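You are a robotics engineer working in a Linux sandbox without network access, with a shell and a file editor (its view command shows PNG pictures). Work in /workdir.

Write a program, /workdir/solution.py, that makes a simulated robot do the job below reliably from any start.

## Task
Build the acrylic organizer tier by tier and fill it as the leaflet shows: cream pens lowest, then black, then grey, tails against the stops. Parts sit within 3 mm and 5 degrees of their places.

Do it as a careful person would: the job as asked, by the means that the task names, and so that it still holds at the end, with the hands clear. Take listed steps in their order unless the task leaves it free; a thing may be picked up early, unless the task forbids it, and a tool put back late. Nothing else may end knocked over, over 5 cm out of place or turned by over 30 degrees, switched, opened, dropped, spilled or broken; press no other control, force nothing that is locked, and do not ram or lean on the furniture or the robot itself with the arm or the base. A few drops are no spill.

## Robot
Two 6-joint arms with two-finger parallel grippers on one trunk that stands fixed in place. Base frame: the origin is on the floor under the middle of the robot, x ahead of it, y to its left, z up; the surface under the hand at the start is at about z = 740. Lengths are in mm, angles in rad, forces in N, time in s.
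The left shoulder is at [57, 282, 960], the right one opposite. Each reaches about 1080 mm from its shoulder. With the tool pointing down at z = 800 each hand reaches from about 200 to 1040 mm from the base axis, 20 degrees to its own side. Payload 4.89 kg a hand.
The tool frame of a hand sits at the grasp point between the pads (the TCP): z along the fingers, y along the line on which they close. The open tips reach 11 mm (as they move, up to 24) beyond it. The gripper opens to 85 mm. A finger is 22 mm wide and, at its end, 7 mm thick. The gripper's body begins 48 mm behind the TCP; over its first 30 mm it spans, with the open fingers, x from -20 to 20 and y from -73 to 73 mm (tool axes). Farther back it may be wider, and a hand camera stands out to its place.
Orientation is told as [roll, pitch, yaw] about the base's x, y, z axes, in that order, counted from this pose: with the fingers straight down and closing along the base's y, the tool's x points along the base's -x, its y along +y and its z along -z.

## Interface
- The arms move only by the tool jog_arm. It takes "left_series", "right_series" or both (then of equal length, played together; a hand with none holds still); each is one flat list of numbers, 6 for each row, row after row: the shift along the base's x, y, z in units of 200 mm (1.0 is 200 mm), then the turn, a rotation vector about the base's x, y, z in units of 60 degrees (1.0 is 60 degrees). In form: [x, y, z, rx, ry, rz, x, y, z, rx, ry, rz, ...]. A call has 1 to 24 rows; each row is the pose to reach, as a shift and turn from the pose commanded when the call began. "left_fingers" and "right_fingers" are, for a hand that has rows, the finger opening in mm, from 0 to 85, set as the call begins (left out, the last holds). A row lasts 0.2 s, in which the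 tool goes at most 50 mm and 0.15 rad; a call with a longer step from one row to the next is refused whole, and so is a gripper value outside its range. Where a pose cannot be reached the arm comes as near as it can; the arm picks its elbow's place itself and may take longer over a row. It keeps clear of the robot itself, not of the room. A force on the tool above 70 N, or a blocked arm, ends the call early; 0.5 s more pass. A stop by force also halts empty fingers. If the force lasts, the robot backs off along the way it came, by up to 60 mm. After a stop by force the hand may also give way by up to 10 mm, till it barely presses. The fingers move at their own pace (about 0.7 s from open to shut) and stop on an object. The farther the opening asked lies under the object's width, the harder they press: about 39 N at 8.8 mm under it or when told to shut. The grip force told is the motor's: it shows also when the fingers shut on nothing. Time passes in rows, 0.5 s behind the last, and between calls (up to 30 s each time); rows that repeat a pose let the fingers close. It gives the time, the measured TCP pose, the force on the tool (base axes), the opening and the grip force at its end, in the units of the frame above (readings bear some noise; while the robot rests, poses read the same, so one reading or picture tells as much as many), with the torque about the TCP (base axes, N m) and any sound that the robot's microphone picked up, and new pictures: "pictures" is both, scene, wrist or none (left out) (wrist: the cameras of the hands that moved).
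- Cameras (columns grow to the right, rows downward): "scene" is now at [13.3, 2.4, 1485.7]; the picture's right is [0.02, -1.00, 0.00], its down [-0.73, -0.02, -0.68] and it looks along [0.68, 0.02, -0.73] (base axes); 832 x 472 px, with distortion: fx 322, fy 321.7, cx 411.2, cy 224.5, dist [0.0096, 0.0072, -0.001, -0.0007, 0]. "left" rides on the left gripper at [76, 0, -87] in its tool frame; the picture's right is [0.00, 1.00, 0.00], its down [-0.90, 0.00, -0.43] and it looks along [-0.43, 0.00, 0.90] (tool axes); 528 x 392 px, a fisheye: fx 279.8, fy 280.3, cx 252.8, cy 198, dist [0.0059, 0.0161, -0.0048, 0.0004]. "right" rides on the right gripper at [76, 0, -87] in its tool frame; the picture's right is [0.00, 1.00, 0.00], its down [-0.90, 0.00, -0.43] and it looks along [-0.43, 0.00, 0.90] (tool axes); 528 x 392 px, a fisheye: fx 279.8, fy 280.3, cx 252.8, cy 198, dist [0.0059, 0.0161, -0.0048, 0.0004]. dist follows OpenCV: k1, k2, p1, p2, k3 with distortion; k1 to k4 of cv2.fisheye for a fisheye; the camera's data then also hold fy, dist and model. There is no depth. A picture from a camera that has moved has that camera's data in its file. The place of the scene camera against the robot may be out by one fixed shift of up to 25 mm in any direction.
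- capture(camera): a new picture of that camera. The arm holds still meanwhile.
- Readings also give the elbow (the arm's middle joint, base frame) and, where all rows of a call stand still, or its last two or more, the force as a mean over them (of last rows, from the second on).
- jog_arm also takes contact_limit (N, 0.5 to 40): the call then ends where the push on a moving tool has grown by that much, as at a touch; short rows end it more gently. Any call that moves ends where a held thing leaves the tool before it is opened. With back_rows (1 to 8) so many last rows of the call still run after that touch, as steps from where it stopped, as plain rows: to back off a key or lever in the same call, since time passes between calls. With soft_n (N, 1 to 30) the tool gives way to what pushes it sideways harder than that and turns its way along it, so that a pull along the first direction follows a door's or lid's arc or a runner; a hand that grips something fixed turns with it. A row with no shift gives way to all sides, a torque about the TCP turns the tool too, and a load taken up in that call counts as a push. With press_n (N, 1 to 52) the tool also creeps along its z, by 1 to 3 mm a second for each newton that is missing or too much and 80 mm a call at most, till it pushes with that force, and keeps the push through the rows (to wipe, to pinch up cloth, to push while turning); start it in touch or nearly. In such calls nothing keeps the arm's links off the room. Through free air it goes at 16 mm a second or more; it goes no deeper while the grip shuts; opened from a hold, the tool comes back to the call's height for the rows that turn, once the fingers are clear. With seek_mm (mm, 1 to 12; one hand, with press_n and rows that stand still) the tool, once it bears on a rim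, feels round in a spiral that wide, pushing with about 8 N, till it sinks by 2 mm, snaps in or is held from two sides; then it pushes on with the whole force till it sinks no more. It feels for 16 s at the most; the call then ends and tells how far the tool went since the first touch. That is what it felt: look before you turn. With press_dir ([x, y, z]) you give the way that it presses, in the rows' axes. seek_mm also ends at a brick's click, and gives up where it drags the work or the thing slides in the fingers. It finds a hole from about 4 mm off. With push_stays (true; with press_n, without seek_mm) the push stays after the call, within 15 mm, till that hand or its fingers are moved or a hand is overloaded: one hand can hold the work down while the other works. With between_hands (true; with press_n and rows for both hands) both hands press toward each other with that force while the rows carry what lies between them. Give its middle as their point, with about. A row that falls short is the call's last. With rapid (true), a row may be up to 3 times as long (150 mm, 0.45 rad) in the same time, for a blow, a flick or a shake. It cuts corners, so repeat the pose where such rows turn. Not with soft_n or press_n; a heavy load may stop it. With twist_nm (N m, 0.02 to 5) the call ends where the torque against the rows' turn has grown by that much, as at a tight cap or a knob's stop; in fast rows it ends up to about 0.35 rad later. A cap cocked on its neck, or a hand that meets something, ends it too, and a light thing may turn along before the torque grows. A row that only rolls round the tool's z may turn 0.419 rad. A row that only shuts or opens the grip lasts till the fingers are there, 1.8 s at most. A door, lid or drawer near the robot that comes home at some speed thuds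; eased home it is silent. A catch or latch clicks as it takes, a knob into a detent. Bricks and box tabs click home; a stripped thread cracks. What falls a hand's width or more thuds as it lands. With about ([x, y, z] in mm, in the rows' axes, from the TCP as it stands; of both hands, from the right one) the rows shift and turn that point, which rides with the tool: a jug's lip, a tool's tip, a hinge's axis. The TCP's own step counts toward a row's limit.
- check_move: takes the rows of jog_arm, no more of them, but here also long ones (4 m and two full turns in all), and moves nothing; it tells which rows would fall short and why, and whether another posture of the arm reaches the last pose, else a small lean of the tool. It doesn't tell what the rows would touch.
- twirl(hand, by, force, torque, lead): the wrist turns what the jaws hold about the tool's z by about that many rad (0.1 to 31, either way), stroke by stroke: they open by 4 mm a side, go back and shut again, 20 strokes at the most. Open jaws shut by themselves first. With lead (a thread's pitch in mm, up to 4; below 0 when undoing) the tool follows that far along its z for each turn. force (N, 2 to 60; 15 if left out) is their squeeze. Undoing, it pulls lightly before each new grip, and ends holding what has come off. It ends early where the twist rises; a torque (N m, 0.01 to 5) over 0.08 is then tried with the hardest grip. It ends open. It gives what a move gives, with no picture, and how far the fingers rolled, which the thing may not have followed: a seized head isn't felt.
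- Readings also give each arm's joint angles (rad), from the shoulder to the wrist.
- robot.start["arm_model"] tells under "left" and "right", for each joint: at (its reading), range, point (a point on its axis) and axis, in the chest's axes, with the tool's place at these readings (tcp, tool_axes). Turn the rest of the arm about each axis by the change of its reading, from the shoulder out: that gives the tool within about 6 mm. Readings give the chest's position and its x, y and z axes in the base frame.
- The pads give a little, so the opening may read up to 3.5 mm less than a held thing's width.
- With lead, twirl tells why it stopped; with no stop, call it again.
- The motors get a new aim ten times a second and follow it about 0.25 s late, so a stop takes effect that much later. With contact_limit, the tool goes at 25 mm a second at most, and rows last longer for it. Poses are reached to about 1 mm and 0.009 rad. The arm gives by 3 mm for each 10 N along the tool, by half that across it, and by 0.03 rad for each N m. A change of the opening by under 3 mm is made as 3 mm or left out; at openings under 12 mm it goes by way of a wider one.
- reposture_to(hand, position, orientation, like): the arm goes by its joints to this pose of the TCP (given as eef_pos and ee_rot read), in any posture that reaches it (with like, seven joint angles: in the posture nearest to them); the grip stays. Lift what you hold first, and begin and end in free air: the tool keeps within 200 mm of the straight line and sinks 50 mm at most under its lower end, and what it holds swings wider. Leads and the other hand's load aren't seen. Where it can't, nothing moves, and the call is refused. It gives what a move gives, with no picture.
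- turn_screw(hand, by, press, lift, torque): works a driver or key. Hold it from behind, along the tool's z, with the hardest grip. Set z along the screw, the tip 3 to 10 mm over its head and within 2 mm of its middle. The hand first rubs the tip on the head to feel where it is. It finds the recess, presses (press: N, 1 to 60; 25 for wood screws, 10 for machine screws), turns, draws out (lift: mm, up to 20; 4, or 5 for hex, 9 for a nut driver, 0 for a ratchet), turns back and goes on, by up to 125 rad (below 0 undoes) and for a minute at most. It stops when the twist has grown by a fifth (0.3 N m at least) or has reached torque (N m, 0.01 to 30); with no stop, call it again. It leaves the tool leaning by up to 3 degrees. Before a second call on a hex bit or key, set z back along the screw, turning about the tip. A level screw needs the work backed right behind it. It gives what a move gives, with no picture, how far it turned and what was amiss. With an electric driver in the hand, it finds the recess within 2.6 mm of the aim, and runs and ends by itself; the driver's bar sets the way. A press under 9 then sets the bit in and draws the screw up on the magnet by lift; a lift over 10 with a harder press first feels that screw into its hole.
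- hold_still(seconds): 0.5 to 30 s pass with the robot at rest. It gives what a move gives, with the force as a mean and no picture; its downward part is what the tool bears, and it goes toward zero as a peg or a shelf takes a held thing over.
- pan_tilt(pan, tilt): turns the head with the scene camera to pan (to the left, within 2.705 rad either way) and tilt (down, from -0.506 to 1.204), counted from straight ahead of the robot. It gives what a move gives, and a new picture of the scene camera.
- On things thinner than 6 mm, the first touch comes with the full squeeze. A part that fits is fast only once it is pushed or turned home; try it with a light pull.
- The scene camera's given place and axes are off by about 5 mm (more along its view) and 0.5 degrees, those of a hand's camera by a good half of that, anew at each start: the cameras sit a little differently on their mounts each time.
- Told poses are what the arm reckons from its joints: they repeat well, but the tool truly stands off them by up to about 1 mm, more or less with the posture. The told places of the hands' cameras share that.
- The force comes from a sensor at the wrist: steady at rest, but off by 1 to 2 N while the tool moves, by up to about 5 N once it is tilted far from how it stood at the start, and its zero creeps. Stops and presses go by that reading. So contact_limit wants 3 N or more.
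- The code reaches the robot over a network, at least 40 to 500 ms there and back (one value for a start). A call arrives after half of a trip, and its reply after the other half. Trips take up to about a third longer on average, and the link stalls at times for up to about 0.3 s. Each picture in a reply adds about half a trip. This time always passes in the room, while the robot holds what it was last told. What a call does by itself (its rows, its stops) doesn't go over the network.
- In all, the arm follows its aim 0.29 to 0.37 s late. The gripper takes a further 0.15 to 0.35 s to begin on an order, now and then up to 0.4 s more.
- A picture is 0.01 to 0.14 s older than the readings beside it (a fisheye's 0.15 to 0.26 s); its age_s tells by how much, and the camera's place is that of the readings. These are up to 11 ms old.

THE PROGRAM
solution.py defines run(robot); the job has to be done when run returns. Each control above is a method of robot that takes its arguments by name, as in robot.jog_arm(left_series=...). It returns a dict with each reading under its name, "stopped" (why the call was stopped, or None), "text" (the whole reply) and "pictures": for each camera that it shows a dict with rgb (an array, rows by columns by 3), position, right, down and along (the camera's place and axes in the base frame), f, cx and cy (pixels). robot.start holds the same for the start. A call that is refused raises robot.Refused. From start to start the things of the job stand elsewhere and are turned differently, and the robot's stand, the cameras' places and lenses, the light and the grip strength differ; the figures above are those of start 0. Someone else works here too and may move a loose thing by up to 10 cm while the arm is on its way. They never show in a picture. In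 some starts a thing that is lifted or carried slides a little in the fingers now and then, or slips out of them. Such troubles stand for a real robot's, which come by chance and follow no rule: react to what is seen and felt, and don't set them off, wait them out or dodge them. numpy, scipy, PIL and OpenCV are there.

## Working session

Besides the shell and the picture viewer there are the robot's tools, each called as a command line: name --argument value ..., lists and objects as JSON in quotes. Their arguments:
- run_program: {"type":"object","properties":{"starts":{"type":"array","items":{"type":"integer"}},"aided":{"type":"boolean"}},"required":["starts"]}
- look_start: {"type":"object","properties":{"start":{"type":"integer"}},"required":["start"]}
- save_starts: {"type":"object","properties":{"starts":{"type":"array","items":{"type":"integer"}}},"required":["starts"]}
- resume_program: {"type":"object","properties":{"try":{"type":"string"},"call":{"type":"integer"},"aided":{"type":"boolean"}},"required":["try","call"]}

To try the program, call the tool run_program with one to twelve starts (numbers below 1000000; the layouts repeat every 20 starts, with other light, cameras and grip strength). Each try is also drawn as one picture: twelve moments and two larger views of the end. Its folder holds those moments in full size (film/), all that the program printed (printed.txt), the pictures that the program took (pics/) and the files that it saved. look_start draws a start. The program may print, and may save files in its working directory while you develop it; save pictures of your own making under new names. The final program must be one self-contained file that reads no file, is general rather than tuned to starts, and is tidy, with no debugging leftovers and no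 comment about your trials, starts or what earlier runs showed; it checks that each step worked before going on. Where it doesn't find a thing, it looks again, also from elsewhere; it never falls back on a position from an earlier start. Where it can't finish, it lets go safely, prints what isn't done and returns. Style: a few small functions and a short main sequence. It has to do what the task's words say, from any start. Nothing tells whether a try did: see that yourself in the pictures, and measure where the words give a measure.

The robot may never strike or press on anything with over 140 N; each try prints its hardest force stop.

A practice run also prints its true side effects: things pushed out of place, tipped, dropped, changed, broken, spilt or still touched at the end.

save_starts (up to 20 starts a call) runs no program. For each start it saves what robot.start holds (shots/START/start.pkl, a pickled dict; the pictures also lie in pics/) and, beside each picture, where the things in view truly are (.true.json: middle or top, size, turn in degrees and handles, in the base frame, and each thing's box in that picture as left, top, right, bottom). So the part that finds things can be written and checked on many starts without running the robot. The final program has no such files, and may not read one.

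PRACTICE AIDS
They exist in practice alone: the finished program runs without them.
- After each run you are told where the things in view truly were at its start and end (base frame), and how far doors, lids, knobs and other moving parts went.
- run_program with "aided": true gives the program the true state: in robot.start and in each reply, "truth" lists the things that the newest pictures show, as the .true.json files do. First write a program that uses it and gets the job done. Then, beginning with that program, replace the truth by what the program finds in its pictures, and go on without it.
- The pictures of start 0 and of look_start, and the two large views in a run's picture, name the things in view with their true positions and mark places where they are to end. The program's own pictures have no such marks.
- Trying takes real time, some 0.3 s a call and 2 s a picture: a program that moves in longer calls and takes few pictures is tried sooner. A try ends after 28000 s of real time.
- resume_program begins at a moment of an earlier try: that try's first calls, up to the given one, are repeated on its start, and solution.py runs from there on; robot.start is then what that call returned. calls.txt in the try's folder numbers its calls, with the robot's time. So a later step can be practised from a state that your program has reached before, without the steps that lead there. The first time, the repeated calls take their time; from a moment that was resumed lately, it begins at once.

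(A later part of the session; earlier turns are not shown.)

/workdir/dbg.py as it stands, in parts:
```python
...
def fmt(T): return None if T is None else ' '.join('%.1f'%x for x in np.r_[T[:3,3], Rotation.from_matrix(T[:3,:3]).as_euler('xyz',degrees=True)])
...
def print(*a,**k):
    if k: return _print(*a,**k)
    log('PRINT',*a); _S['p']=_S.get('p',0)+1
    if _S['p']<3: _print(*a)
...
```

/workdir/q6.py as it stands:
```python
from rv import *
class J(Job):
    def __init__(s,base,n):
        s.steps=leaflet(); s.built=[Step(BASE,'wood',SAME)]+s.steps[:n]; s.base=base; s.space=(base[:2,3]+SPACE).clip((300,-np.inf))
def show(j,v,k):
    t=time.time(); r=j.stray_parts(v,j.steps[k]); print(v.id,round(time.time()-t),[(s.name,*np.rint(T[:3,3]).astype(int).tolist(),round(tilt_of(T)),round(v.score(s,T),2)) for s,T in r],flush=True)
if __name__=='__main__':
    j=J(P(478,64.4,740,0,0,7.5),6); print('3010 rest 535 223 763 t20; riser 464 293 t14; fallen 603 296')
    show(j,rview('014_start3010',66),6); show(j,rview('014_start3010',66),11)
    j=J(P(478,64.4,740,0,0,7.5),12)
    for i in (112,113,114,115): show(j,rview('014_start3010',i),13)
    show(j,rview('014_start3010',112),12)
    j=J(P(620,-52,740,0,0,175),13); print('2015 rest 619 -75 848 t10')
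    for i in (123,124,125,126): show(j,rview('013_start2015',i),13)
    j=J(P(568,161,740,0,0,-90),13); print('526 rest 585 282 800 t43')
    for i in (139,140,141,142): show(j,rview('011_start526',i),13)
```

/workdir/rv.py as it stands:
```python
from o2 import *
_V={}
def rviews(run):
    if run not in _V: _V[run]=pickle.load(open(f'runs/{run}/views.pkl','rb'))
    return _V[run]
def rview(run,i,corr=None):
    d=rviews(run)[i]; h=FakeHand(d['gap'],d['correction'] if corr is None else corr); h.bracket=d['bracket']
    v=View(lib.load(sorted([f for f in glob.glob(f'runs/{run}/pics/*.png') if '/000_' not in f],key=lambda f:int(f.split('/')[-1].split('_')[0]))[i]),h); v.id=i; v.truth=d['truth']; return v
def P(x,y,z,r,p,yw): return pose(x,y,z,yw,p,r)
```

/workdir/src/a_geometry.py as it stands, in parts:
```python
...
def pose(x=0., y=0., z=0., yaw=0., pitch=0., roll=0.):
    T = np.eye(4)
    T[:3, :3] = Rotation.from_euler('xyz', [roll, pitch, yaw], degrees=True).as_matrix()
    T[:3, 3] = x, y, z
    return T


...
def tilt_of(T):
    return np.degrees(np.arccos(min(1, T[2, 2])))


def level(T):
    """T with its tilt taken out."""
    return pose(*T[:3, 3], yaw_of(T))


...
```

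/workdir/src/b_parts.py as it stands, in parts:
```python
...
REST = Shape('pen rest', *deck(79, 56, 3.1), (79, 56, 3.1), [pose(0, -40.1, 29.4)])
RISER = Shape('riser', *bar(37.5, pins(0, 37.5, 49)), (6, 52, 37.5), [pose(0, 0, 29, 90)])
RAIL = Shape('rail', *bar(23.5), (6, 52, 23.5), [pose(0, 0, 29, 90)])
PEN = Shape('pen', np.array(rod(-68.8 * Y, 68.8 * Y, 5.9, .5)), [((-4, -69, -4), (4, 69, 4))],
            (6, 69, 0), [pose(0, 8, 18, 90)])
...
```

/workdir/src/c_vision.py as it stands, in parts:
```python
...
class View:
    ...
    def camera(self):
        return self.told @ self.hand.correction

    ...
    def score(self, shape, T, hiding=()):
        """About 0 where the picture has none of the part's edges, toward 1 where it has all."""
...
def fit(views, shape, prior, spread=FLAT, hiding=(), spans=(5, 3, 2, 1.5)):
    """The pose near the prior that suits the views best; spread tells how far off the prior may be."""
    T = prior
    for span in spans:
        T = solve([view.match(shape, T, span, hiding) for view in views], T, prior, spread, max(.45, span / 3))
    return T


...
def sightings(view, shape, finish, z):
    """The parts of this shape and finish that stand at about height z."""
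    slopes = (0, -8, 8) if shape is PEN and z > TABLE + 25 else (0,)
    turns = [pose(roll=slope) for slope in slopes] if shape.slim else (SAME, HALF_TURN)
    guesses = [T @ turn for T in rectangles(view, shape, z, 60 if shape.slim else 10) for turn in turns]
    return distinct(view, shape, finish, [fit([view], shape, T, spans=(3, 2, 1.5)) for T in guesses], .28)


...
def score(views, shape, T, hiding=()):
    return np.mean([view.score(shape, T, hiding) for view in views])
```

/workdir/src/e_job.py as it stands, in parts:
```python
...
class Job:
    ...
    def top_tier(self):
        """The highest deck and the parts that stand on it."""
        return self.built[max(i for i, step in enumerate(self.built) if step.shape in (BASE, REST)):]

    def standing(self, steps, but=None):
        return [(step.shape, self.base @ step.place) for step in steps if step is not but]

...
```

run_program --starts '[3010,3006,3002,3004,3008,3009]' --aided true

```text
start 3010: the program ran to its end; ended at 2895 s after 944 calls; force stops 0; side effects: none; picture: runs/019_start3010/film.png
truly, at the start (base frame, mm): organizer base middle [479.0, 64.0, 760.0], turned 7.0 degrees; sign pen middle [470.0, -282.0, 756.0], turned 92.0 degrees; sign pen middle [623.0, -193.0, 756.0], turned -88.0 degrees; sign pen middle [627.0, -333.0, 756.0], turned 92.0 degrees; sign pen middle [468.0, -226.0, 756.0], turned 92.0 degrees; acrylic riser middle [464.0, 281.0, 769.0], turned -97.0 degrees; acrylic riser middle [599.0, 264.0, 769.0], turned -97.0 degrees; acrylic pen rest middle [477.0, 389.0, 757.0], turned -97.0 degrees; technical pen middle [467.0, -198.0, 756.0], turned 92.0 degrees; technical pen middle [624.0, -249.0, 756.0], turned 92.0 degrees;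 technical pen middle [471.0, -310.0, 756.0], turned -88.0 degrees; technical pen middle [626.0, -305.0, 756.0], turned 92.0 degrees; acrylic riser middle [459.0, 246.0, 769.0], turned -97.0 degrees; acrylic riser middle [594.0, 229.0, 769.0], turned -97.0 degrees; acrylic pen rest middle [612.0, 371.0, 757.0], turned -97.0 degrees; calligraphy pen middle [469.0, -254.0, 756.0], turned 92.0 degrees
truly, at the end (base frame, mm): organizer base middle [479.0, 64.0, 760.0], turned 7.0 degrees; sign pen middle [470.0, -282.0, 756.0], turned 92.0 degrees; sign pen middle [623.0, -193.0, 756.0], turned -88.0 degrees; sign pen middle [627.0, -333.0, 756.0], turned 92.0 degrees; sign pen middle [468.0, -226.0, 756.0], turned 92.0 degrees; acrylic riser middle [410.0, 56.0, 825.0], turned -173.0 degrees; acrylic riser middle [549.0, 72.0, 825.0], turned 7.0 degrees; acrylic pen rest middle [480.0, 64.0, 809.0], turned 7.0 degrees; technical pen middle [467.0, -198.0, 756.0], turned 92.0 degrees; technical pen middle [624.0, -249.0, 756.0], turned 92.0 degrees; technical pen middle [471.0, -310.0, 756.0], turned -88.0 degrees; technical pen middle [626.0, -305.0, 756.0], turned 92.0 degrees; acrylic riser middle [410.0, 56.0, 783.0], turned -173.0 degrees; acrylic riser middle [549.0, 72.0, 783.0], turned -173.0 degrees; acrylic pen rest middle [480.0, 64.0, 851.0], turned 7.0 degrees; calligraphy pen middle [469.0, -254.0, 756.0], turned 92.0 degrees
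Not done: wood rail at [ 70.   0. 102.] on the base.

start 3006: the program ran to its end; ended at 1597 s after 303 calls; force stops 0; side effects: none; picture: runs/019_start3006/film.png
truly, at the start (base frame, mm): organizer base middle [568.0, 161.0, 760.0], turned -90.0 degrees; sign pen middle [498.0, -148.0, 756.0], turned 90.0 degrees; sign pen middle [654.0, -63.0, 756.0], turned -90.0 degrees; sign pen middle [655.0, -203.0, 756.0], turned 90.0 degrees; sign pen middle [498.0, -92.0, 756.0], turned 90.0 degrees; acrylic riser middle [527.0, 367.0, 769.0], turned -90.0 degrees; acrylic riser middle [663.0, 367.0, 769.0], turned -90.0 degrees; acrylic pen rest middle [527.0, 475.0, 757.0], turned -90.0 degrees; technical pen middle [498.0, -64.0, 756.0], turned 90.0 degrees; technical pen middle [654.0, -119.0, 756.0], turned 90.0 degrees; technical pen middle [499.0, -176.0, 756.0], turned -90.0 degrees; technical pen middle [655.0, -175.0, 756.0], turned 90.0 degrees; acrylic riser middle [527.0, 331.0, 769.0], turned -90.0 degrees; acrylic riser middle [663.0, 331.0, 769.0], turned -90.0 degrees; acrylic pen rest middle [663.0, 475.0, 757.0], turned -90.0 degrees; calligraphy pen middle [498.0, -120.0, 756.0], turned 90.0 degrees
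truly, at the end (base frame, mm): organizer base middle [568.0, 161.0, 760.0], turned -89.0 degrees; sign pen middle [498.0, -148.0, 756.0], turned 90.0 degrees; sign pen middle [654.0, -63.0, 756.0], turned -90.0 degrees; sign pen middle [655.0, -203.0, 756.0], turned 90.0 degrees; sign pen middle [498.0, -92.0, 756.0], turned 90.0 degrees; acrylic riser middle [567.0, 230.0, 825.0], turned -89.0 degrees; acrylic riser middle [602.0, 182.0, 849.0], turned 165.0 degrees; acrylic pen rest middle [527.0, 475.0, 757.0], turned -90.0 degrees; technical pen middle [498.0, -64.0, 756.0], turned 90.0 degrees; technical pen middle [654.0, -119.0, 756.0], turned 90.0 degrees; technical pen middle [499.0, -176.0, 756.0], turned -90.0 degrees; technical pen middle [655.0, -175.0, 756.0], turned 90.0 degrees; acrylic riser middle [567.0, 231.0, 783.0], turned -89.0 degrees; acrylic riser middle [569.0, 91.0, 783.0], turned 91.0 degrees; acrylic pen rest middle [568.0, 160.0, 809.0], turned -89.0 degrees; calligraphy pen middle [498.0, -120.0, 756.0], turned 90.0 degrees
Stopped: no loose acrylic riser was found.
Not done: acrylic riser at [70.  0. 60.] on the base.

start 3002: the program ran to its end; ended at 1200 s after 373 calls; force stops 0; side effects: none; picture: runs/019_start3002/film.png
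truly, at the start (base frame, mm): organizer base middle [587.0, 101.0, 760.0], turned -104.0 degrees; sign pen middle [508.0, -144.0, 756.0], turned 82.0 degrees; sign pen middle [674.0, -82.0, 756.0], turned -98.0 degrees; sign pen middle [655.0, -220.0, 756.0], turned 82.0 degrees; sign pen middle [515.0, -88.0, 756.0], turned 82.0 degrees; acrylic riser middle [539.0, 364.0, 769.0], turned -90.0 degrees; acrylic riser middle [675.0, 363.0, 769.0], turned -90.0 degrees; acrylic pen rest middle [539.0, 472.0, 757.0], turned -90.0 degrees; technical pen middle [519.0, -61.0, 756.0], turned 82.0 degrees; technical pen middle [666.0, -137.0, 756.0], turned 82.0 degrees; technical pen middle [504.0, -172.0, 756.0], turned -98.0 degrees; technical pen middle [658.0, -193.0, 756.0], turned 82.0 degrees; acrylic riser middle [539.0, 328.0, 769.0], turned -90.0 degrees; acrylic riser middle [675.0, 327.0, 769.0], turned -90.0 degrees; acrylic pen rest middle [675.0, 471.0, 757.0], turned -90.0 degrees; calligraphy pen middle [511.0, -116.0, 756.0], turned 82.0 degrees
truly, at the end (base frame, mm): organizer base middle [587.0, 101.0, 760.0], turned -104.0 degrees; sign pen middle [508.0, -144.0, 756.0], turned 82.0 degrees; sign pen middle [674.0, -82.0, 756.0], turned -98.0 degrees; sign pen middle [655.0, -220.0, 756.0], turned 82.0 degrees; sign pen middle [515.0, -88.0, 756.0], turned 82.0 degrees; acrylic riser middle [604.0, 169.0, 783.0], turned -104.0 degrees; acrylic riser middle [675.0, 363.0, 769.0], turned -90.0 degrees; acrylic pen rest middle [588.0, 100.0, 809.0], turned -104.0 degrees; technical pen middle [519.0, -61.0, 756.0], turned 82.0 degrees; technical pen middle [666.0, -137.0, 756.0], turned 82.0 degrees; technical pen middle [504.0, -172.0, 756.0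], turned -98.0 degrees; technical pen middle [658.0, -193.0, 756.0], turned 82.0 degrees; acrylic riser middle [571.0, 33.0, 783.0], turned -104.0 degrees; acrylic riser middle [629.0, 216.0, 746.0], turned 80.0 degrees; acrylic pen rest middle [675.0, 471.0, 757.0], turned -90.0 degrees; calligraphy pen middle [511.0, -116.0, 756.0], turned 82.0 degrees
Not done: acrylic riser at [-70.   0.  60.] on the base.
Not done: acrylic riser at [70.  0. 60.] on the base.

start 3004: the program ran to its end; ended at 1645 s after 808 calls; force stops 0; side effects: none; picture: runs/019_start3004/film.png
truly, at the start (base frame, mm): organizer base middle [463.0, -33.0, 760.0], turned -34.0 degrees; sign pen middle [405.0, -326.0, 756.0], turned 89.0 degrees; sign pen middle [562.0, -244.0, 756.0], turned -91.0 degrees; sign pen middle [561.0, -384.0, 756.0], turned 89.0 degrees; sign pen middle [406.0, -270.0, 756.0], turned 89.0 degrees; acrylic riser middle [427.0, 217.0, 769.0], turned -90.0 degrees; acrylic riser middle [563.0, 217.0, 769.0], turned -90.0 degrees; acrylic pen rest middle [427.0, 325.0, 757.0], turned -90.0 degrees; technical pen middle [406.0, -242.0, 756.0], turned 89.0 degrees; technical pen middle [562.0, -300.0, 756.0], turned 89.0 degrees; technical pen middle [405.0, -354.0, 756.0], turned -91.0 degrees; technical pen middle [561.0, -356.0, 756.0], turned 89.0 degrees; acrylic riser middle [427.0, 181.0, 769.0], turned -90.0 degrees; acrylic riser middle [563.0, 181.0, 769.0], turned -90.0 degrees; acrylic pen rest middle [563.0, 325.0, 757.0], turned -90.0 degrees; calligraphy pen middle [406.0, -298.0, 756.0], turned 89.0 degrees
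truly, at the end (base frame, mm): organizer base middle [463.0, -33.0, 760.0], turned -34.0 degrees; sign pen middle [405.0, -326.0, 756.0], turned 89.0 degrees; sign pen middle [562.0, -244.0, 756.0], turned -91.0 degrees; sign pen middle [561.0, -384.0, 756.0], turned 89.0 degrees; sign pen middle [406.0, -270.0, 756.0], turned 89.0 degrees; acrylic riser middle [520.0, -73.0, 783.0], turned 145.0 degrees; acrylic riser middle [404.0, 6.0, 825.0], turned 145.0 degrees; acrylic pen rest middle [463.0, -33.0, 809.0], turned -35.0 degrees; technical pen middle [406.0, -242.0, 756.0], turned 89.0 degrees; technical pen middle [562.0, -300.0, 756.0], turned 89.0 degrees; technical pen middle [405.0, -354.0, 756.0], turned -91.0 degrees; technical pen middle [561.0, -356.0, 756.0], turned 89.0 degrees; acrylic riser middle [405.0, 7.0, 783.0], turned 146.0 degrees; acrylic riser middle [520.0, -73.0, 825.0], turned 145.0 degrees; acrylic pen rest middle [462.0, -34.0, 851.0], turned -35.0 degrees; calligraphy pen middle [406.0, -298.0, 756.0], turned 89.0 degrees

start 3008: the program ran to its end; ended at 643 s after 292 calls; force stops 0; side effects: none; picture: runs/019_start3008/film.png
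truly, at the start (base frame, mm): organizer base middle [566.0, -19.0, 760.0], turned -175.0 degrees; sign pen middle [512.0, -312.0, 756.0], turned 89.0 degrees; sign pen middle [670.0, -232.0, 756.0], turned -91.0 degrees; sign pen middle [667.0, -372.0, 756.0], turned 89.0 degrees; sign pen middle [513.0, -256.0, 756.0], turned 89.0 degrees; acrylic riser middle [531.0, 218.0, 769.0], turned -91.0 degrees; acrylic riser middle [667.0, 216.0, 769.0], turned -91.0 degrees; acrylic pen rest middle [533.0, 326.0, 757.0], turned -91.0 degrees; technical pen middle [514.0, -228.0, 756.0], turned 89.0 degrees; technical pen middle [669.0, -288.0, 756.0], turned 89.0 degrees; technical pen middle [512.0, -340.0, 756.0], turned -91.0 degrees; technical pen middle [668.0, -344.0, 756.0], turned 89.0 degrees; acrylic riser middle [531.0, 182.0, 769.0], turned -91.0 degrees; acrylic riser middle [667.0, 180.0, 769.0], turned -91.0 degrees; acrylic pen rest middle [669.0, 324.0, 757.0], turned -91.0 degrees; calligraphy pen middle [513.0, -284.0, 756.0], turned 89.0 degrees
truly, at the end (base frame, mm): organizer base middle [566.0, -19.0, 760.0], turned -175.0 degrees; sign pen middle [512.0, -312.0, 756.0], turned 89.0 degrees; sign pen middle [670.0, -232.0, 756.0], turned -91.0 degrees; sign pen middle [667.0, -372.0, 756.0], turned 89.0 degrees; sign pen middle [513.0, -256.0, 756.0], turned 89.0 degrees; acrylic riser middle [497.0, -25.0, 825.0], turned 4.0 degrees; acrylic riser middle [636.0, -14.0, 825.0], turned 5.0 degrees; acrylic pen rest middle [566.0, -19.0, 851.0], turned -176.0 degrees; technical pen middle [514.0, -228.0, 756.0], turned 89.0 degrees; technical pen middle [669.0, -288.0, 756.0], turned 89.0 degrees; technical pen middle [512.0, -340.0,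 756.0], turned -91.0 degrees; technical pen middle [668.0, -344.0, 756.0], turned 89.0 degrees; acrylic riser middle [636.0, -14.0, 783.0], turned 5.0 degrees; acrylic riser middle [496.0, -25.0, 783.0], turned 4.0 degrees; acrylic pen rest middle [566.0, -20.0, 809.0], turned -176.0 degrees; calligraphy pen middle [513.0, -284.0, 756.0], turned 89.0 degrees

start 3009: the program ran to its end; ended at 696 s after 335 calls; force stops 0; side effects: none; picture: runs/019_start3009/film.png
truly, at the start (base frame, mm): organizer base middle [562.0, 151.0, 760.0], turned -105.0 degrees; sign pen middle [409.0, -196.0, 756.0], turned 97.0 degrees; sign pen middle [554.0, -94.0, 756.0], turned -83.0 degrees; sign pen middle [571.0, -233.0, 756.0], turned 97.0 degrees; sign pen middle [403.0, -140.0, 756.0], turned 97.0 degrees; acrylic riser middle [427.0, 367.0, 769.0], turned -90.0 degrees; acrylic riser middle [563.0, 367.0, 769.0], turned -90.0 degrees; acrylic pen rest middle [427.0, 475.0, 757.0], turned -90.0 degrees; technical pen middle [399.0, -112.0, 756.0], turned 97.0 degrees; technical pen middle [561.0, -150.0, 756.0], turned 97.0 degrees; technical pen middle [413.0, -224.0, 756.0], turned -83.0 degrees; technical pen middle [568.0, -205.0, 756.0], turned 97.0 degrees; acrylic riser middle [427.0, 331.0, 769.0], turned -90.0 degrees; acrylic riser middle [563.0, 331.0, 769.0], turned -90.0 degrees; acrylic pen rest middle [563.0, 475.0, 757.0], turned -90.0 degrees; calligraphy pen middle [406.0, -168.0, 756.0], turned 97.0 degrees
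truly, at the end (base frame, mm): organizer base middle [561.0, 149.0, 760.0], turned -105.0 degrees; sign pen middle [409.0, -196.0, 756.0], turned 97.0 degrees; sign pen middle [554.0, -94.0, 756.0], turned -83.0 degrees; sign pen middle [571.0, -233.0, 756.0], turned 97.0 degrees; sign pen middle [403.0, -140.0, 756.0], turned 97.0 degrees; acrylic riser middle [542.0, 82.0, 825.0], turned -106.0 degrees; acrylic riser middle [542.0, 82.0, 783.0], turned -106.0 degrees; acrylic pen rest middle [561.0, 149.0, 851.0], turned -106.0 degrees; technical pen middle [399.0, -112.0, 756.0], turned 97.0 degrees; technical pen middle [561.0, -150.0, 756.0], turned 97.0 degrees; technical pen middle [413.0, -224.0, 756.0], turned -83.0 degrees; technical pen middle [568.0, -205.0, 756.0], turned 97.0 degrees; acrylic riser middle [580.0, 217.0, 825.0], turned -106.0 degrees; acrylic riser middle [580.0, 217.0, 783.0], turned 75.0 degrees; acrylic pen rest middle [562.0, 149.0, 809.0], turned -106.0 degrees; calligraphy pen middle [406.0, -168.0, 756.0], turned 97.0 degrees
```

```bash
cd /workdir; for s in 3010 3002 3004; do echo == $s; awk '/FORCED/,0' runs/019_start$s/log.txt | grep -E "!!!|uneven|hand_over|STEP|  pick|STOP touch|  seat|set_down" | grep -v REJECT | cut -c1-130 | head -42; done
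```

```text
== 3010
 121   276   !!!FORCED DROP riser 0.28 540.1 200.6 916.9 -179.9 0.3 149.2 0.0
 121   276   !!!SEAT FAILED 145.3 127.6 87.2 -0.3 -0.3 52.3 0.0 stops 0
 125   280 STEP 3 acrylic riser real 361
 136   324    STOP touch [524.3, 212.9, 795.4] 45.5 [-1.6, -0.3, 3.7]
 138   327   !!!PICK FAILED l 52.5 None
 138   327 STEP 3 acrylic riser real 432
 155   393   pick l 11.9 -0.3 0.0 28.7 179.8 0.4 90.0
 161   402    STOP touch [410.6, 56.1, 835.2] 11.9 [-0.3, -0.3, -0.2]
 165   406    STOP touch [413.2, 57.7, 836.8] 11.9 [0.0, -0.2, 0.9]
 177   419   seat -1.1 -0.8 -0.2 0.0 -0.0 -0.3 11.9 stops 5
 184   427 STEP 4 acrylic riser real 591
 275   728   pick l 38.3 20.9 0.0 25.3 -180.0 0.0 -90.0
 292   755   hand_over [('480.1 419.9 999.8 -179.9 0.1 -180.0', 45.2), ('490.8 99.9 896.8 180.0 -0.1 179.8', 11.9)] -15.6 0.0 28.9
 298   766    STOP touch [549.1, 57.9, 829.8] 11.9 [0.6, 0.1, -0.1]
 298   766   seat -0.1 0.4 0.6 0.1 0.1 -0.2 11.9 stops 1
 305   773 STEP 5 acrylic pen rest real 1050
 323   804   pick l 11.9 -0.2 40.1 29.0 -179.4 -0.4 180.0
 329   815    STOP touch [484.2, 23.8, 867.4] 11.9 [0.1, -0.9, 0.4]
 329   815   seat -0.4 -0.8 -0.0 0.4 0.1 -0.1 11.9 stops 1
 335   822 STEP 6 wood rail real 1078
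 359   870   pick l 11.9 0.2 0.0 29.4 179.5 0.0 90.0
 365   879    STOP touch [411.0, 56.0, 882.7] 11.9 [0.5, -0.5, -0.2]
 369   883    STOP touch [412.0, 56.8, 883.4] 11.9 [-0.1, -1.0, 1.3]
 385   900   seat -1.3 -0.9 3.9 -0.1 0.0 0.1 11.9 stops 6
 391   907 STEP 7 wood rail real 1155
 501  1179   pick l 24.1 21.0 0.0 24.9 179.9 0.0 90.0
 506  1193   uneven v 169 0.164 535.3 145.3 962.8 0.2 45.1 -90.0
 511  1210   uneven v 170 0.015 464.1 145.9 962.3 0.1 44.9 -89.7
 523  1228   !!!FORCED DROP rail 0.45 487.1 85.5 955.9 157.6 -0.8 -179.9 0.0
 526  1230   hand_over [('480.0 420.5 1000.0 -179.7 0.2 179.9', 30.7), ('490.7 99.4 938.5 179.9 0.0 179.9', 0.0)] -15.6 0.0 29.1 1
 526  1230   !!!SEAT FAILED -38.0 30.9 67.0 -0.4 0.1 -96.1 0.0 stops 0
 530  1233   !!!SITS NOT 6 rail -0.3 0.9 4.3 -0.2 0.2 0.3 [0.68, 0.62]
 534  1237   !!!SITS NOT 6 rail -0.2 0.9 4.6 -0.1 0.1 0.4 [0.69, 0.65]
 534  1237 STEP 6 wood rail real 1499
 545  1288   pick r 11.9 0.4 -0.0 29.1 -179.7 0.5 -90.0
 550  1295    STOP touch [409.8, 56.9, 870.0] 11.9 [-0.9, -1.3, 0.1]
 550  1295   seat 1.0 -1.3 -1.5 0.3 0.1 0.1 11.9 stops 1
 556  1302 STEP 7 wood rail real 1573
 567  1351   !!!PICK FAILED r 30.7 None
 567  1351 STEP 7 wood rail real 1630
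 584  1416    STOP touch [497.5, 111.7, 888.0] 20.5 [0.4, -0.1, 2.4]
 586  1419   !!!PICK FAILED l 27.7 None
== 3002
 183   444   !!!FORCED DROP riser 0.52 635.1 240.1 916.8 -179.6 0.2 172.0 0.0
 183   444   !!!SEAT FAILED 75.6 -13.9 87.4 -0.1 -0.0 5.8 0.0 stops 0
 187   450 STEP 3 acrylic riser real 412
 196   497    STOP touch [607.5, 226.3, 778.2] 46.0 [0.2, 0.3, 0.5]
 198   502   !!!PICK FAILED l 52.8 None
 198   502 STEP 3 acrylic riser real 515
 208   550    STOP touch [650.1, 220.1, 775.7] 46.0 [-0.3, 0.6, 0.7]
 210   554   !!!PICK FAILED l 52.8 None
 210   554 STEP 3 acrylic riser real 626
 220   603    STOP touch [607.8, 225.7, 778.1] 45.5 [-0.3, 0.6, 1.5]
 222   607   !!!PICK FAILED l 52.8 None
 222   607 STEP 3 acrylic riser real 741
 232   656    STOP touch [649.6, 220.2, 775.3] 45.2 [0.2, 0.5, -0.2]
 234   660   !!!PICK FAILED l 52.5 None
 234   660 STEP 3 acrylic riser real 820
 250   724    STOP touch [610.3, 225.9, 777.9] 45.2 [-0.2, 0.7, 0.3]
 252   729   !!!PICK FAILED r 52.0 None
 252   729 STEP 3 acrylic riser real 900
 270   802    STOP touch [652.0, 219.1, 776.4] 45.2 [0.4, 0.5, -0.2]
 272   806   !!!PICK FAILED r 52.0 None
 272   806 STEP 3 acrylic riser real 986
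 288   870    STOP touch [607.6, 226.2, 777.6] 45.2 [-0.1, 0.3, 0.2]
 290   874   !!!PICK FAILED l 52.5 None
 290   874 STEP 3 acrylic riser real 1055
 300   923    STOP touch [649.3, 220.2, 775.5] 45.2 [0.2, 0.2, 0.1]
 302   927   !!!PICK FAILED l 52.0 None
 302   927 STEP 3 acrylic riser real 1126
 318   991    STOP touch [610.1, 225.4, 778.1] 45.2 [0.2, 0.7, 0.3]
 320   996   !!!PICK FAILED r 52.0 None
 320   996 STEP 3 acrylic riser real 1193
 338  1068    STOP touch [652.4, 219.7, 776.3] 46.0 [-0.8, 0.0, -0.2]
 340  1073   !!!PICK FAILED r 53.3 None
 340  1073 STEP 3 acrylic riser real 1275
 356  1136    STOP touch [608.2, 226.0, 777.0] 45.2 [0.1, 0.7, 0.1]
 358  1140   !!!PICK FAILED l 52.0 None
 358  1140 STEP 3 acrylic riser real 1349
 368  1188    STOP touch [649.5, 220.2, 775.4] 45.2 [-0.7, 0.3, 0.0]
 370  1193   !!!PICK FAILED l 52.0 None
== 3004
 161   414   !!!FORCED DROP riser 0.45 490.3 102.5 916.8 179.9 0.3 122.2 0.0
 161   414   !!!SEAT FAILED 14.0 125.2 87.8 0.1 0.2 67.4 0.0 stops 0
 165   418 STEP 3 acrylic riser real 472
 182   492   pick l 12.1 -0.3 0.0 28.6 -179.9 -0.2 90.0
 188   504    STOP touch [406.3, 7.7, 835.4] 12.1 [-0.7, -0.9, 1.3]
 192   508    STOP touch [407.7, 7.5, 836.8] 12.1 [-0.4, -0.3, 1.8]
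 204   522   seat -1.3 -1.0 -0.1 -0.0 0.2 0.1 12.1 stops 5
 211   530 STEP 4 acrylic riser real 645
 258   684    STOP touch [485.4, 85.4, 787.3] 19.5 [0.1, -0.1, 1.3]
 261   688   pick l 12.1 0.5 0.0 38.2 -180.0 0.0 -90.0
 267   697    STOP touch [520.5, -72.4, 856.5] 12.1 [0.2, 0.0, 2.4]
 401   845   !!!SEAT FAILED 1.5 -1.3 24.9 0.0 -0.0 -0.6 12.1 stops 35
 407   857   set_down 486.2 86.6 750.3 1.3 -2.8 28.7
 412   862 STEP 4 acrylic riser real 944
 470  1041   pick l 12.1 -0.7 -0.0 29.2 -178.7 1.4 -90.0
 476  1050    STOP touch [520.7, -72.7, 841.6] 12.1 [0.2, 0.2, 1.8]
 480  1055    STOP touch [521.5, -72.7, 841.4] 12.1 [0.1, -0.3, 1.1]
 610  1198   !!!SEAT FAILED 1.3 -0.4 19.2 0.4 0.0 -0.0 12.1 stops 34
 616  1211   set_down 484.3 87.0 746.8 1.0 -1.4 28.8
 621  1216 STEP 4 acrylic riser real 1224
 694  1420    STOP touch [480.6, 88.5, 787.7] 19.9 [0.4, 0.4, 1.1]
 697  1423   pick l 12.1 -0.3 0.0 42.6 -179.9 0.0 -90.0
 703  1434    STOP touch [519.6, -72.6, 846.1] 12.1 [0.4, 0.5, 3.1]
 703  1434   seat -0.6 -0.7 3.2 -0.1 -0.1 0.0 12.1 stops 2
 710  1443 STEP 5 acrylic pen rest real 1436
 722  1464   pick l 12.1 -0.4 40.1 29.6 -179.9 -0.3 180.0
 728  1476    STOP touch [439.1, -66.0, 868.1] 12.1 [0.3, 1.1, 1.1]
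 728  1476   seat -0.1 -1.2 0.3 0.2 0.3 0.4 12.1 stops 1
 734  1483 STEP 6 wood rail real 1460
 746  1508   pick l 12.1 -0.3 0.0 29.3 179.8 -0.4 90.0
 752  1520    STOP touch [404.4, 6.9, 872.2] 12.1 [0.6, 0.4, 1.6]
 752  1520   seat 0.0 -1.3 0.6 -0.1 -0.1 -0.3 12.1 stops 1
 758  1528 STEP 7 wood rail real 1490
 771  1559   pick l 12.1 -0.3 0.0 28.8 -179.8 0.5 -90.0
 776  1567   !!!FORCED DROP rail 0.32 454.0 278.0 959.5 179.7 -0.4 -42.0 0.0
 776  1567   !!!SEAT FAILED -254.8 249.8 88.4 -0.2 -0.2 82.9 0.0 stops 0
 780  1572 STEP 7 wood rail real 1519
 792  1621   pick l 12.1 0.1 -0.0 28.8 -179.3 0.2 -90.0
 798  1632    STOP touch [519.8, -73.0, 876.0] 12.1 [0.7, 0.4, 1.9]
 799  1632   seat 0.1 -0.3 4.9 0.5 -0.3 -0.1 12.1 stops 1
```

```bash
cd /workdir && awk '$1>=211 && $1<=285' runs/019_start3004/log.txt | grep -v "\[\]" | cut -c1-170 | tail -22; echo; awk '$1>=455 && $1<=490' runs/019_start3004/log.txt | grep -v "\[\]" | cut -c1-170 | tail -14; echo; awk '$1>=350 && $1<=391' runs/019_start3010/log.txt | cut -c1-150;  awk '$1>=526 && $1<=556' runs/019_start3010/log.txt | cut -c1-150
```

```text
 225   585   !!!REJECT 482.6 86.0 744.0 0.0 -0.0 28.2
 227   595   loose v 70 l [(483, 80, 743, 0.35)]
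 229   602   !!!REJECT 483.7 80.1 744.0 -0.0 -0.0 32.2
 233   619   loose v 73 l [(484, 87, 744, 0.5), (542, -285, 744, 0.32)]
 235   627   !!!REJECT 484.8 87.2 744.0 0.0 -0.0 27.6
 241   644   survey r v [75, 76] 462.8 -31.7 740.1 0.0 0.0 -34.9 [0.5, 0.6]
 243   647   !!!REJECT 542.2 -285.3 744.0 -0.0 0.0 84.0
 247   658   loose v 78 l [(484, 78, 743, 0.33)]
 251   668   survey l v [79, 80] 463.9 -31.9 740.2 -0.0 0.0 -35.4 [0.47, 0.54]
 256   680   tri v [81, 82] 486.2 86.6 750.3 1.3 -2.8 28.7 [0.73, 0.56]
 258   684    STOP touch [485.4, 85.4, 787.3] 19.5 [0.1, -0.1, 1.3]
 261   688   pick l 12.1 0.5 0.0 38.2 -180.0 0.0 -90.0
 265   693       TRUTH acrylic riser [522.0, -71.0, 847.0] 145.0 6
 265   693   inhand v 84 px 0 true [([-0.5, 2.2, 18.8], 6)]
 265   693   hover 581 0.64 riser
 267   697    STOP touch [520.5, -72.4, 856.5] 12.1 [0.2, 0.0, 2.4]
 268   697       TRUTH acrylic riser [522.0, -71.0, 837.0] 145.0 6
 268   697   slide 4.0 z 856.5
 272   702   slide 3.0 z 856.7
 276   706   slide 3.0 z 856.9
 280   710   slide 2.75 z 856.8
 284   715   slide 2.75 z 856.6

 456  1011   loose v 139 l [(482, 80, 743, 0.32)]
 460  1020   survey l v [140, 141] 463.3 -32.1 740.2 0.0 0.0 -34.9 [0.48, 0.54]
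 465  1033   tri v [142, 143] 484.3 87.0 746.8 1.0 -1.4 28.8 [0.55, 0.48]
 470  1041   pick l 12.1 -0.7 -0.0 29.2 -178.7 1.4 -90.0
 474  1046       TRUTH acrylic riser [521.0, -71.0, 854.0] 145.0 8
 474  1046   inhand v 145 px 0 true [([-0.1, 1.7, 26.1], 8)]
 474  1046   hover 580 0.65 riser
 476  1050    STOP touch [520.7, -72.7, 841.6] 12.1 [0.2, 0.2, 1.8]
 477  1050   slide 3.25 z 841.6
 480  1055    STOP touch [521.5, -72.7, 841.4] 12.1 [0.1, -0.3, 1.1]
 481  1055   slide 3.0 z 841.4
 485  1059   slide 3.25 z 842.3
 489  1064   slide 2.75 z 841.9

 354   862   tri v [115, 116] 592.3 197.1 743.2 -0.3 -0.0 82.8 [0.86, 0.84]
 359   870   pick l 11.9 0.2 0.0 29.4 179.5 0.0 90.0
 363   875   inhand v 118 px 0 true []
 363   875   hover 629 0.74 rail
 365   879    STOP touch [411.0, 56.0, 882.7] 11.9 [0.5, -0.5, -0.2]
 366   879   slide 4.75 z 882.7
 369   883    STOP touch [412.0, 56.8, 883.4] 11.9 [-0.1, -1.0, 1.3]
 370   883   slide 4.5 z 883.4
 374   887   slide 4.5 z 882.1
 378   891   slide 4.5 z 883.8
 382   896   slide 4.25 z 881.7
 385   900   seat -1.3 -0.9 3.9 -0.1 0.0 0.1 11.9 stops 6
 391   907   survey l v [124, 125] 480.3 64.9 740.4 0.0 -0.0 6.2 [0.65, 0.74]
 391   907   sits 6 rail -0.7 0.4 -0.5 -0.2 0.1 0.2 [0.81, 0.88]
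 391   907 STEP 7 wood rail real 1155
 526  1230   survey r v [172, 173] 477.7 65.4 740.4 0.0 -0.0 6.0 [0.69, 0.69]
 526  1230   hand_over [('480.0 420.5 1000.0 -179.7 0.2 179.9', 30.7), ('490.7 99.4 938.5 179.9 0.0 179.9', 0.0)] -15.6 0.0 29.1 179.6 0.0 -90.0
 526  1230   !!!SEAT FAILED -38.0 30.9 67.0 -0.4 0.1 -96.1 0.0 stops 0
 530  1233   survey r v [174, 175] 478.2 64.9 740.4 0.0 -0.0 6.0 [0.7, 0.68]
 530  1233   !!!SITS NOT 6 rail -0.3 0.9 4.3 -0.2 0.2 0.3 [0.68, 0.62]
 534  1237   survey r v [176, 177] 478.1 65.0 740.4 0.0 -0.0 5.9 [0.68, 0.68]
 534  1237   !!!SITS NOT 6 rail -0.2 0.9 4.6 -0.1 0.1 0.4 [0.69, 0.65]
 534  1237 STEP 6 wood rail real 1499
 536  1240   stray v 178 r [('rail', 408, 56, 842, 0, 0.87), ('rail', 409, 56, 841, 2, 0.86), ('fallen rail', 403, 56, 853, 32, 0.74), ('rail', 483, 1
 536  1240   loose v 178 r []
 540  1281   tri v [179, 180] 408.8 57.1 840.9 0.3 -0.5 6.2 [0.76, 0.88]
 545  1288   pick r 11.9 0.4 -0.0 29.1 -179.7 0.5 -90.0
 548  1290   inhand v 182 px 0 true []
 548  1290   hover 628 0.71 rail
 550  1295    STOP touch [409.8, 56.9, 870.0] 11.9 [-0.9, -1.3, 0.1]
 550  1295   seat 1.0 -1.3 -1.5 0.3 0.1 0.1 11.9 stops 1
 556  1302   survey r v [183, 184] 478.4 65.6 740.4 0.0 -0.0 6.0 [0.69, 0.69]
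 556  1302   sits 6 rail -0.2 -0.2 -0.2 -0.0 0.4 -0.3 [0.89, 0.68]
 556  1302 STEP 7 wood rail real 1573
```

```bash
cd /workdir && cat > q9.py <<'E'
from rv import *
def tri2(views, shape, T,SP):
    ray = T[:3, 3] - views[0].camera[:3, 3]
    slopes=[T]+[level(T) @ pose(roll=slope) for slope in (0, -8, 8)]
    starts = [pose(*ray * rise / ray[2]) @ P for rise in (0, -5, -10, 5, 11) for P in slopes]
    fits = [fit(views, shape, start, (9,9,6,SP,1,5)) for start in starts]
    return max(fits, key=lambda P: score(views, shape, P) - .006 * abs(P - T)[2, 3]-.01*min(tilt_of(P),4))
for r,i,sh,f in (('019_start3004',81,RISER,'acrylic'),('019_start3004',142,RISER,'acrylic'),('018_start4018',121,RISER,'acrylic'),('019_start3010',115,RAIL,'wood'),('018_start4013',110,REST,'acrylic')):
    views=[rview(r,i),rview(r,i+1)]
    c=sightings(views[0],sh,f,744); print(r,i,[(fmt(T),round(views[0].score(sh,T),2)) for T in c[:2]])
    T=min(c,key=lambda T:norm((T-views[1].tool)[:2,3]))
    for SP in (1,3):
        Q=tri2(views,sh,T,SP); print('     ',SP,fmt(Q),[round(v.score(sh,Q),2) for v in views])
print()
from q6 import J
j=J(P(478.2,64.9,740.4,0,0,6),19); j.built=[s for s in j.built if s.shape is not PEN]; st=j.built[-1]
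for i,b in ((174,P(478.2,64.9,740.4,0,0,6)),(176,P(478.1,65,740.4,0,0,5.9))):
    j.base=b; views=[rview('019_start3010',i),rview('019_start3010',i+1)]; place,others=j.base@st.place,j.standing(j.top_tier(),but=st)
    for sp in ((5,3,2,1.5),(3,2,1.5),(2,1.5,1.5)):
        T=fit(views,RAIL,place,(4,4,3,2,2,3),others,sp); print(sp,fmt(inv(place)@T),round(score(views,RAIL,T,others),2))
E
python3 q9.py
```

```text
019_start3004 81 [([485.58, 86.21, 744.0, 0.0, -0.0, 27.33], 0.46)]
      1 [486.18, 86.65, 750.25, 1.25, -2.79, 28.74] [0.73, 0.56]
      3 [483.19, 90.44, 748.51, 7.15, -1.51, 28.93] [0.76, 0.83]
019_start3004 142 [([484.22, 86.75, 744.0, 0.0, 0.0, 27.45], 0.45)]
      1 [484.35, 86.97, 746.78, 0.99, -1.4, 28.79] [0.55, 0.48]
      3 [481.92, 91.26, 748.03, 7.36, -1.58, 29.02] [0.79, 0.83]
018_start4018 121 [([557.45, 417.31, 744.0, -0.0, -0.0, 86.61], 0.78)]
      1 [557.53, 417.38, 743.99, -0.26, -0.05, 86.64] [0.78, 0.88]
      3 [557.54, 417.38, 744.0, -0.28, -0.05, 86.64] [0.78, 0.88]
019_start3010 115 [([592.05, 197.32, 744.0, 0.0, -0.0, 82.74], 0.85), ([504.89, 113.23, 744.0, -0.0, 0.0, 97.52], 0.71)]
      1 [592.31, 197.1, 743.16, -0.29, -0.01, 82.8] [0.86, 0.84]
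      3 [592.51, 197.08, 743.13, -0.7, -0.01, 82.81] [0.86, 0.85]
018_start4013 110 [([660.13, 471.88, 744.0, 0.0, 0.0, -86.93], 0.71)]
      1 [660.06, 471.91, 744.69, 0.3, 0.03, -86.9] [0.71, 0.84]
      3 [660.13, 471.9, 744.58, 0.76, 0.1, -86.86] [0.71, 0.84]

(5, 3, 2, 1.5) [-0.32, 0.91, 3.63, 0.16, 0.14, 0.32] 0.64
(3, 2, 1.5) [-0.28, 0.12, -0.34, 0.18, 0.01, 0.31] 0.82
(2, 1.5, 1.5) [-0.28, 0.12, -0.35, 0.13, 0.0, 0.31] 0.82
(5, 3, 2, 1.5) [-0.27, 0.73, 4.6, -0.13, 0.1, 0.4] 0.67
(3, 2, 1.5) [-0.25, -0.1, -0.45, 0.2, -0.04, 0.39] 0.82
(2, 1.5, 1.5) [-0.25, -0.1, -0.46, 0.15, -0.05, 0.39] 0.82
```

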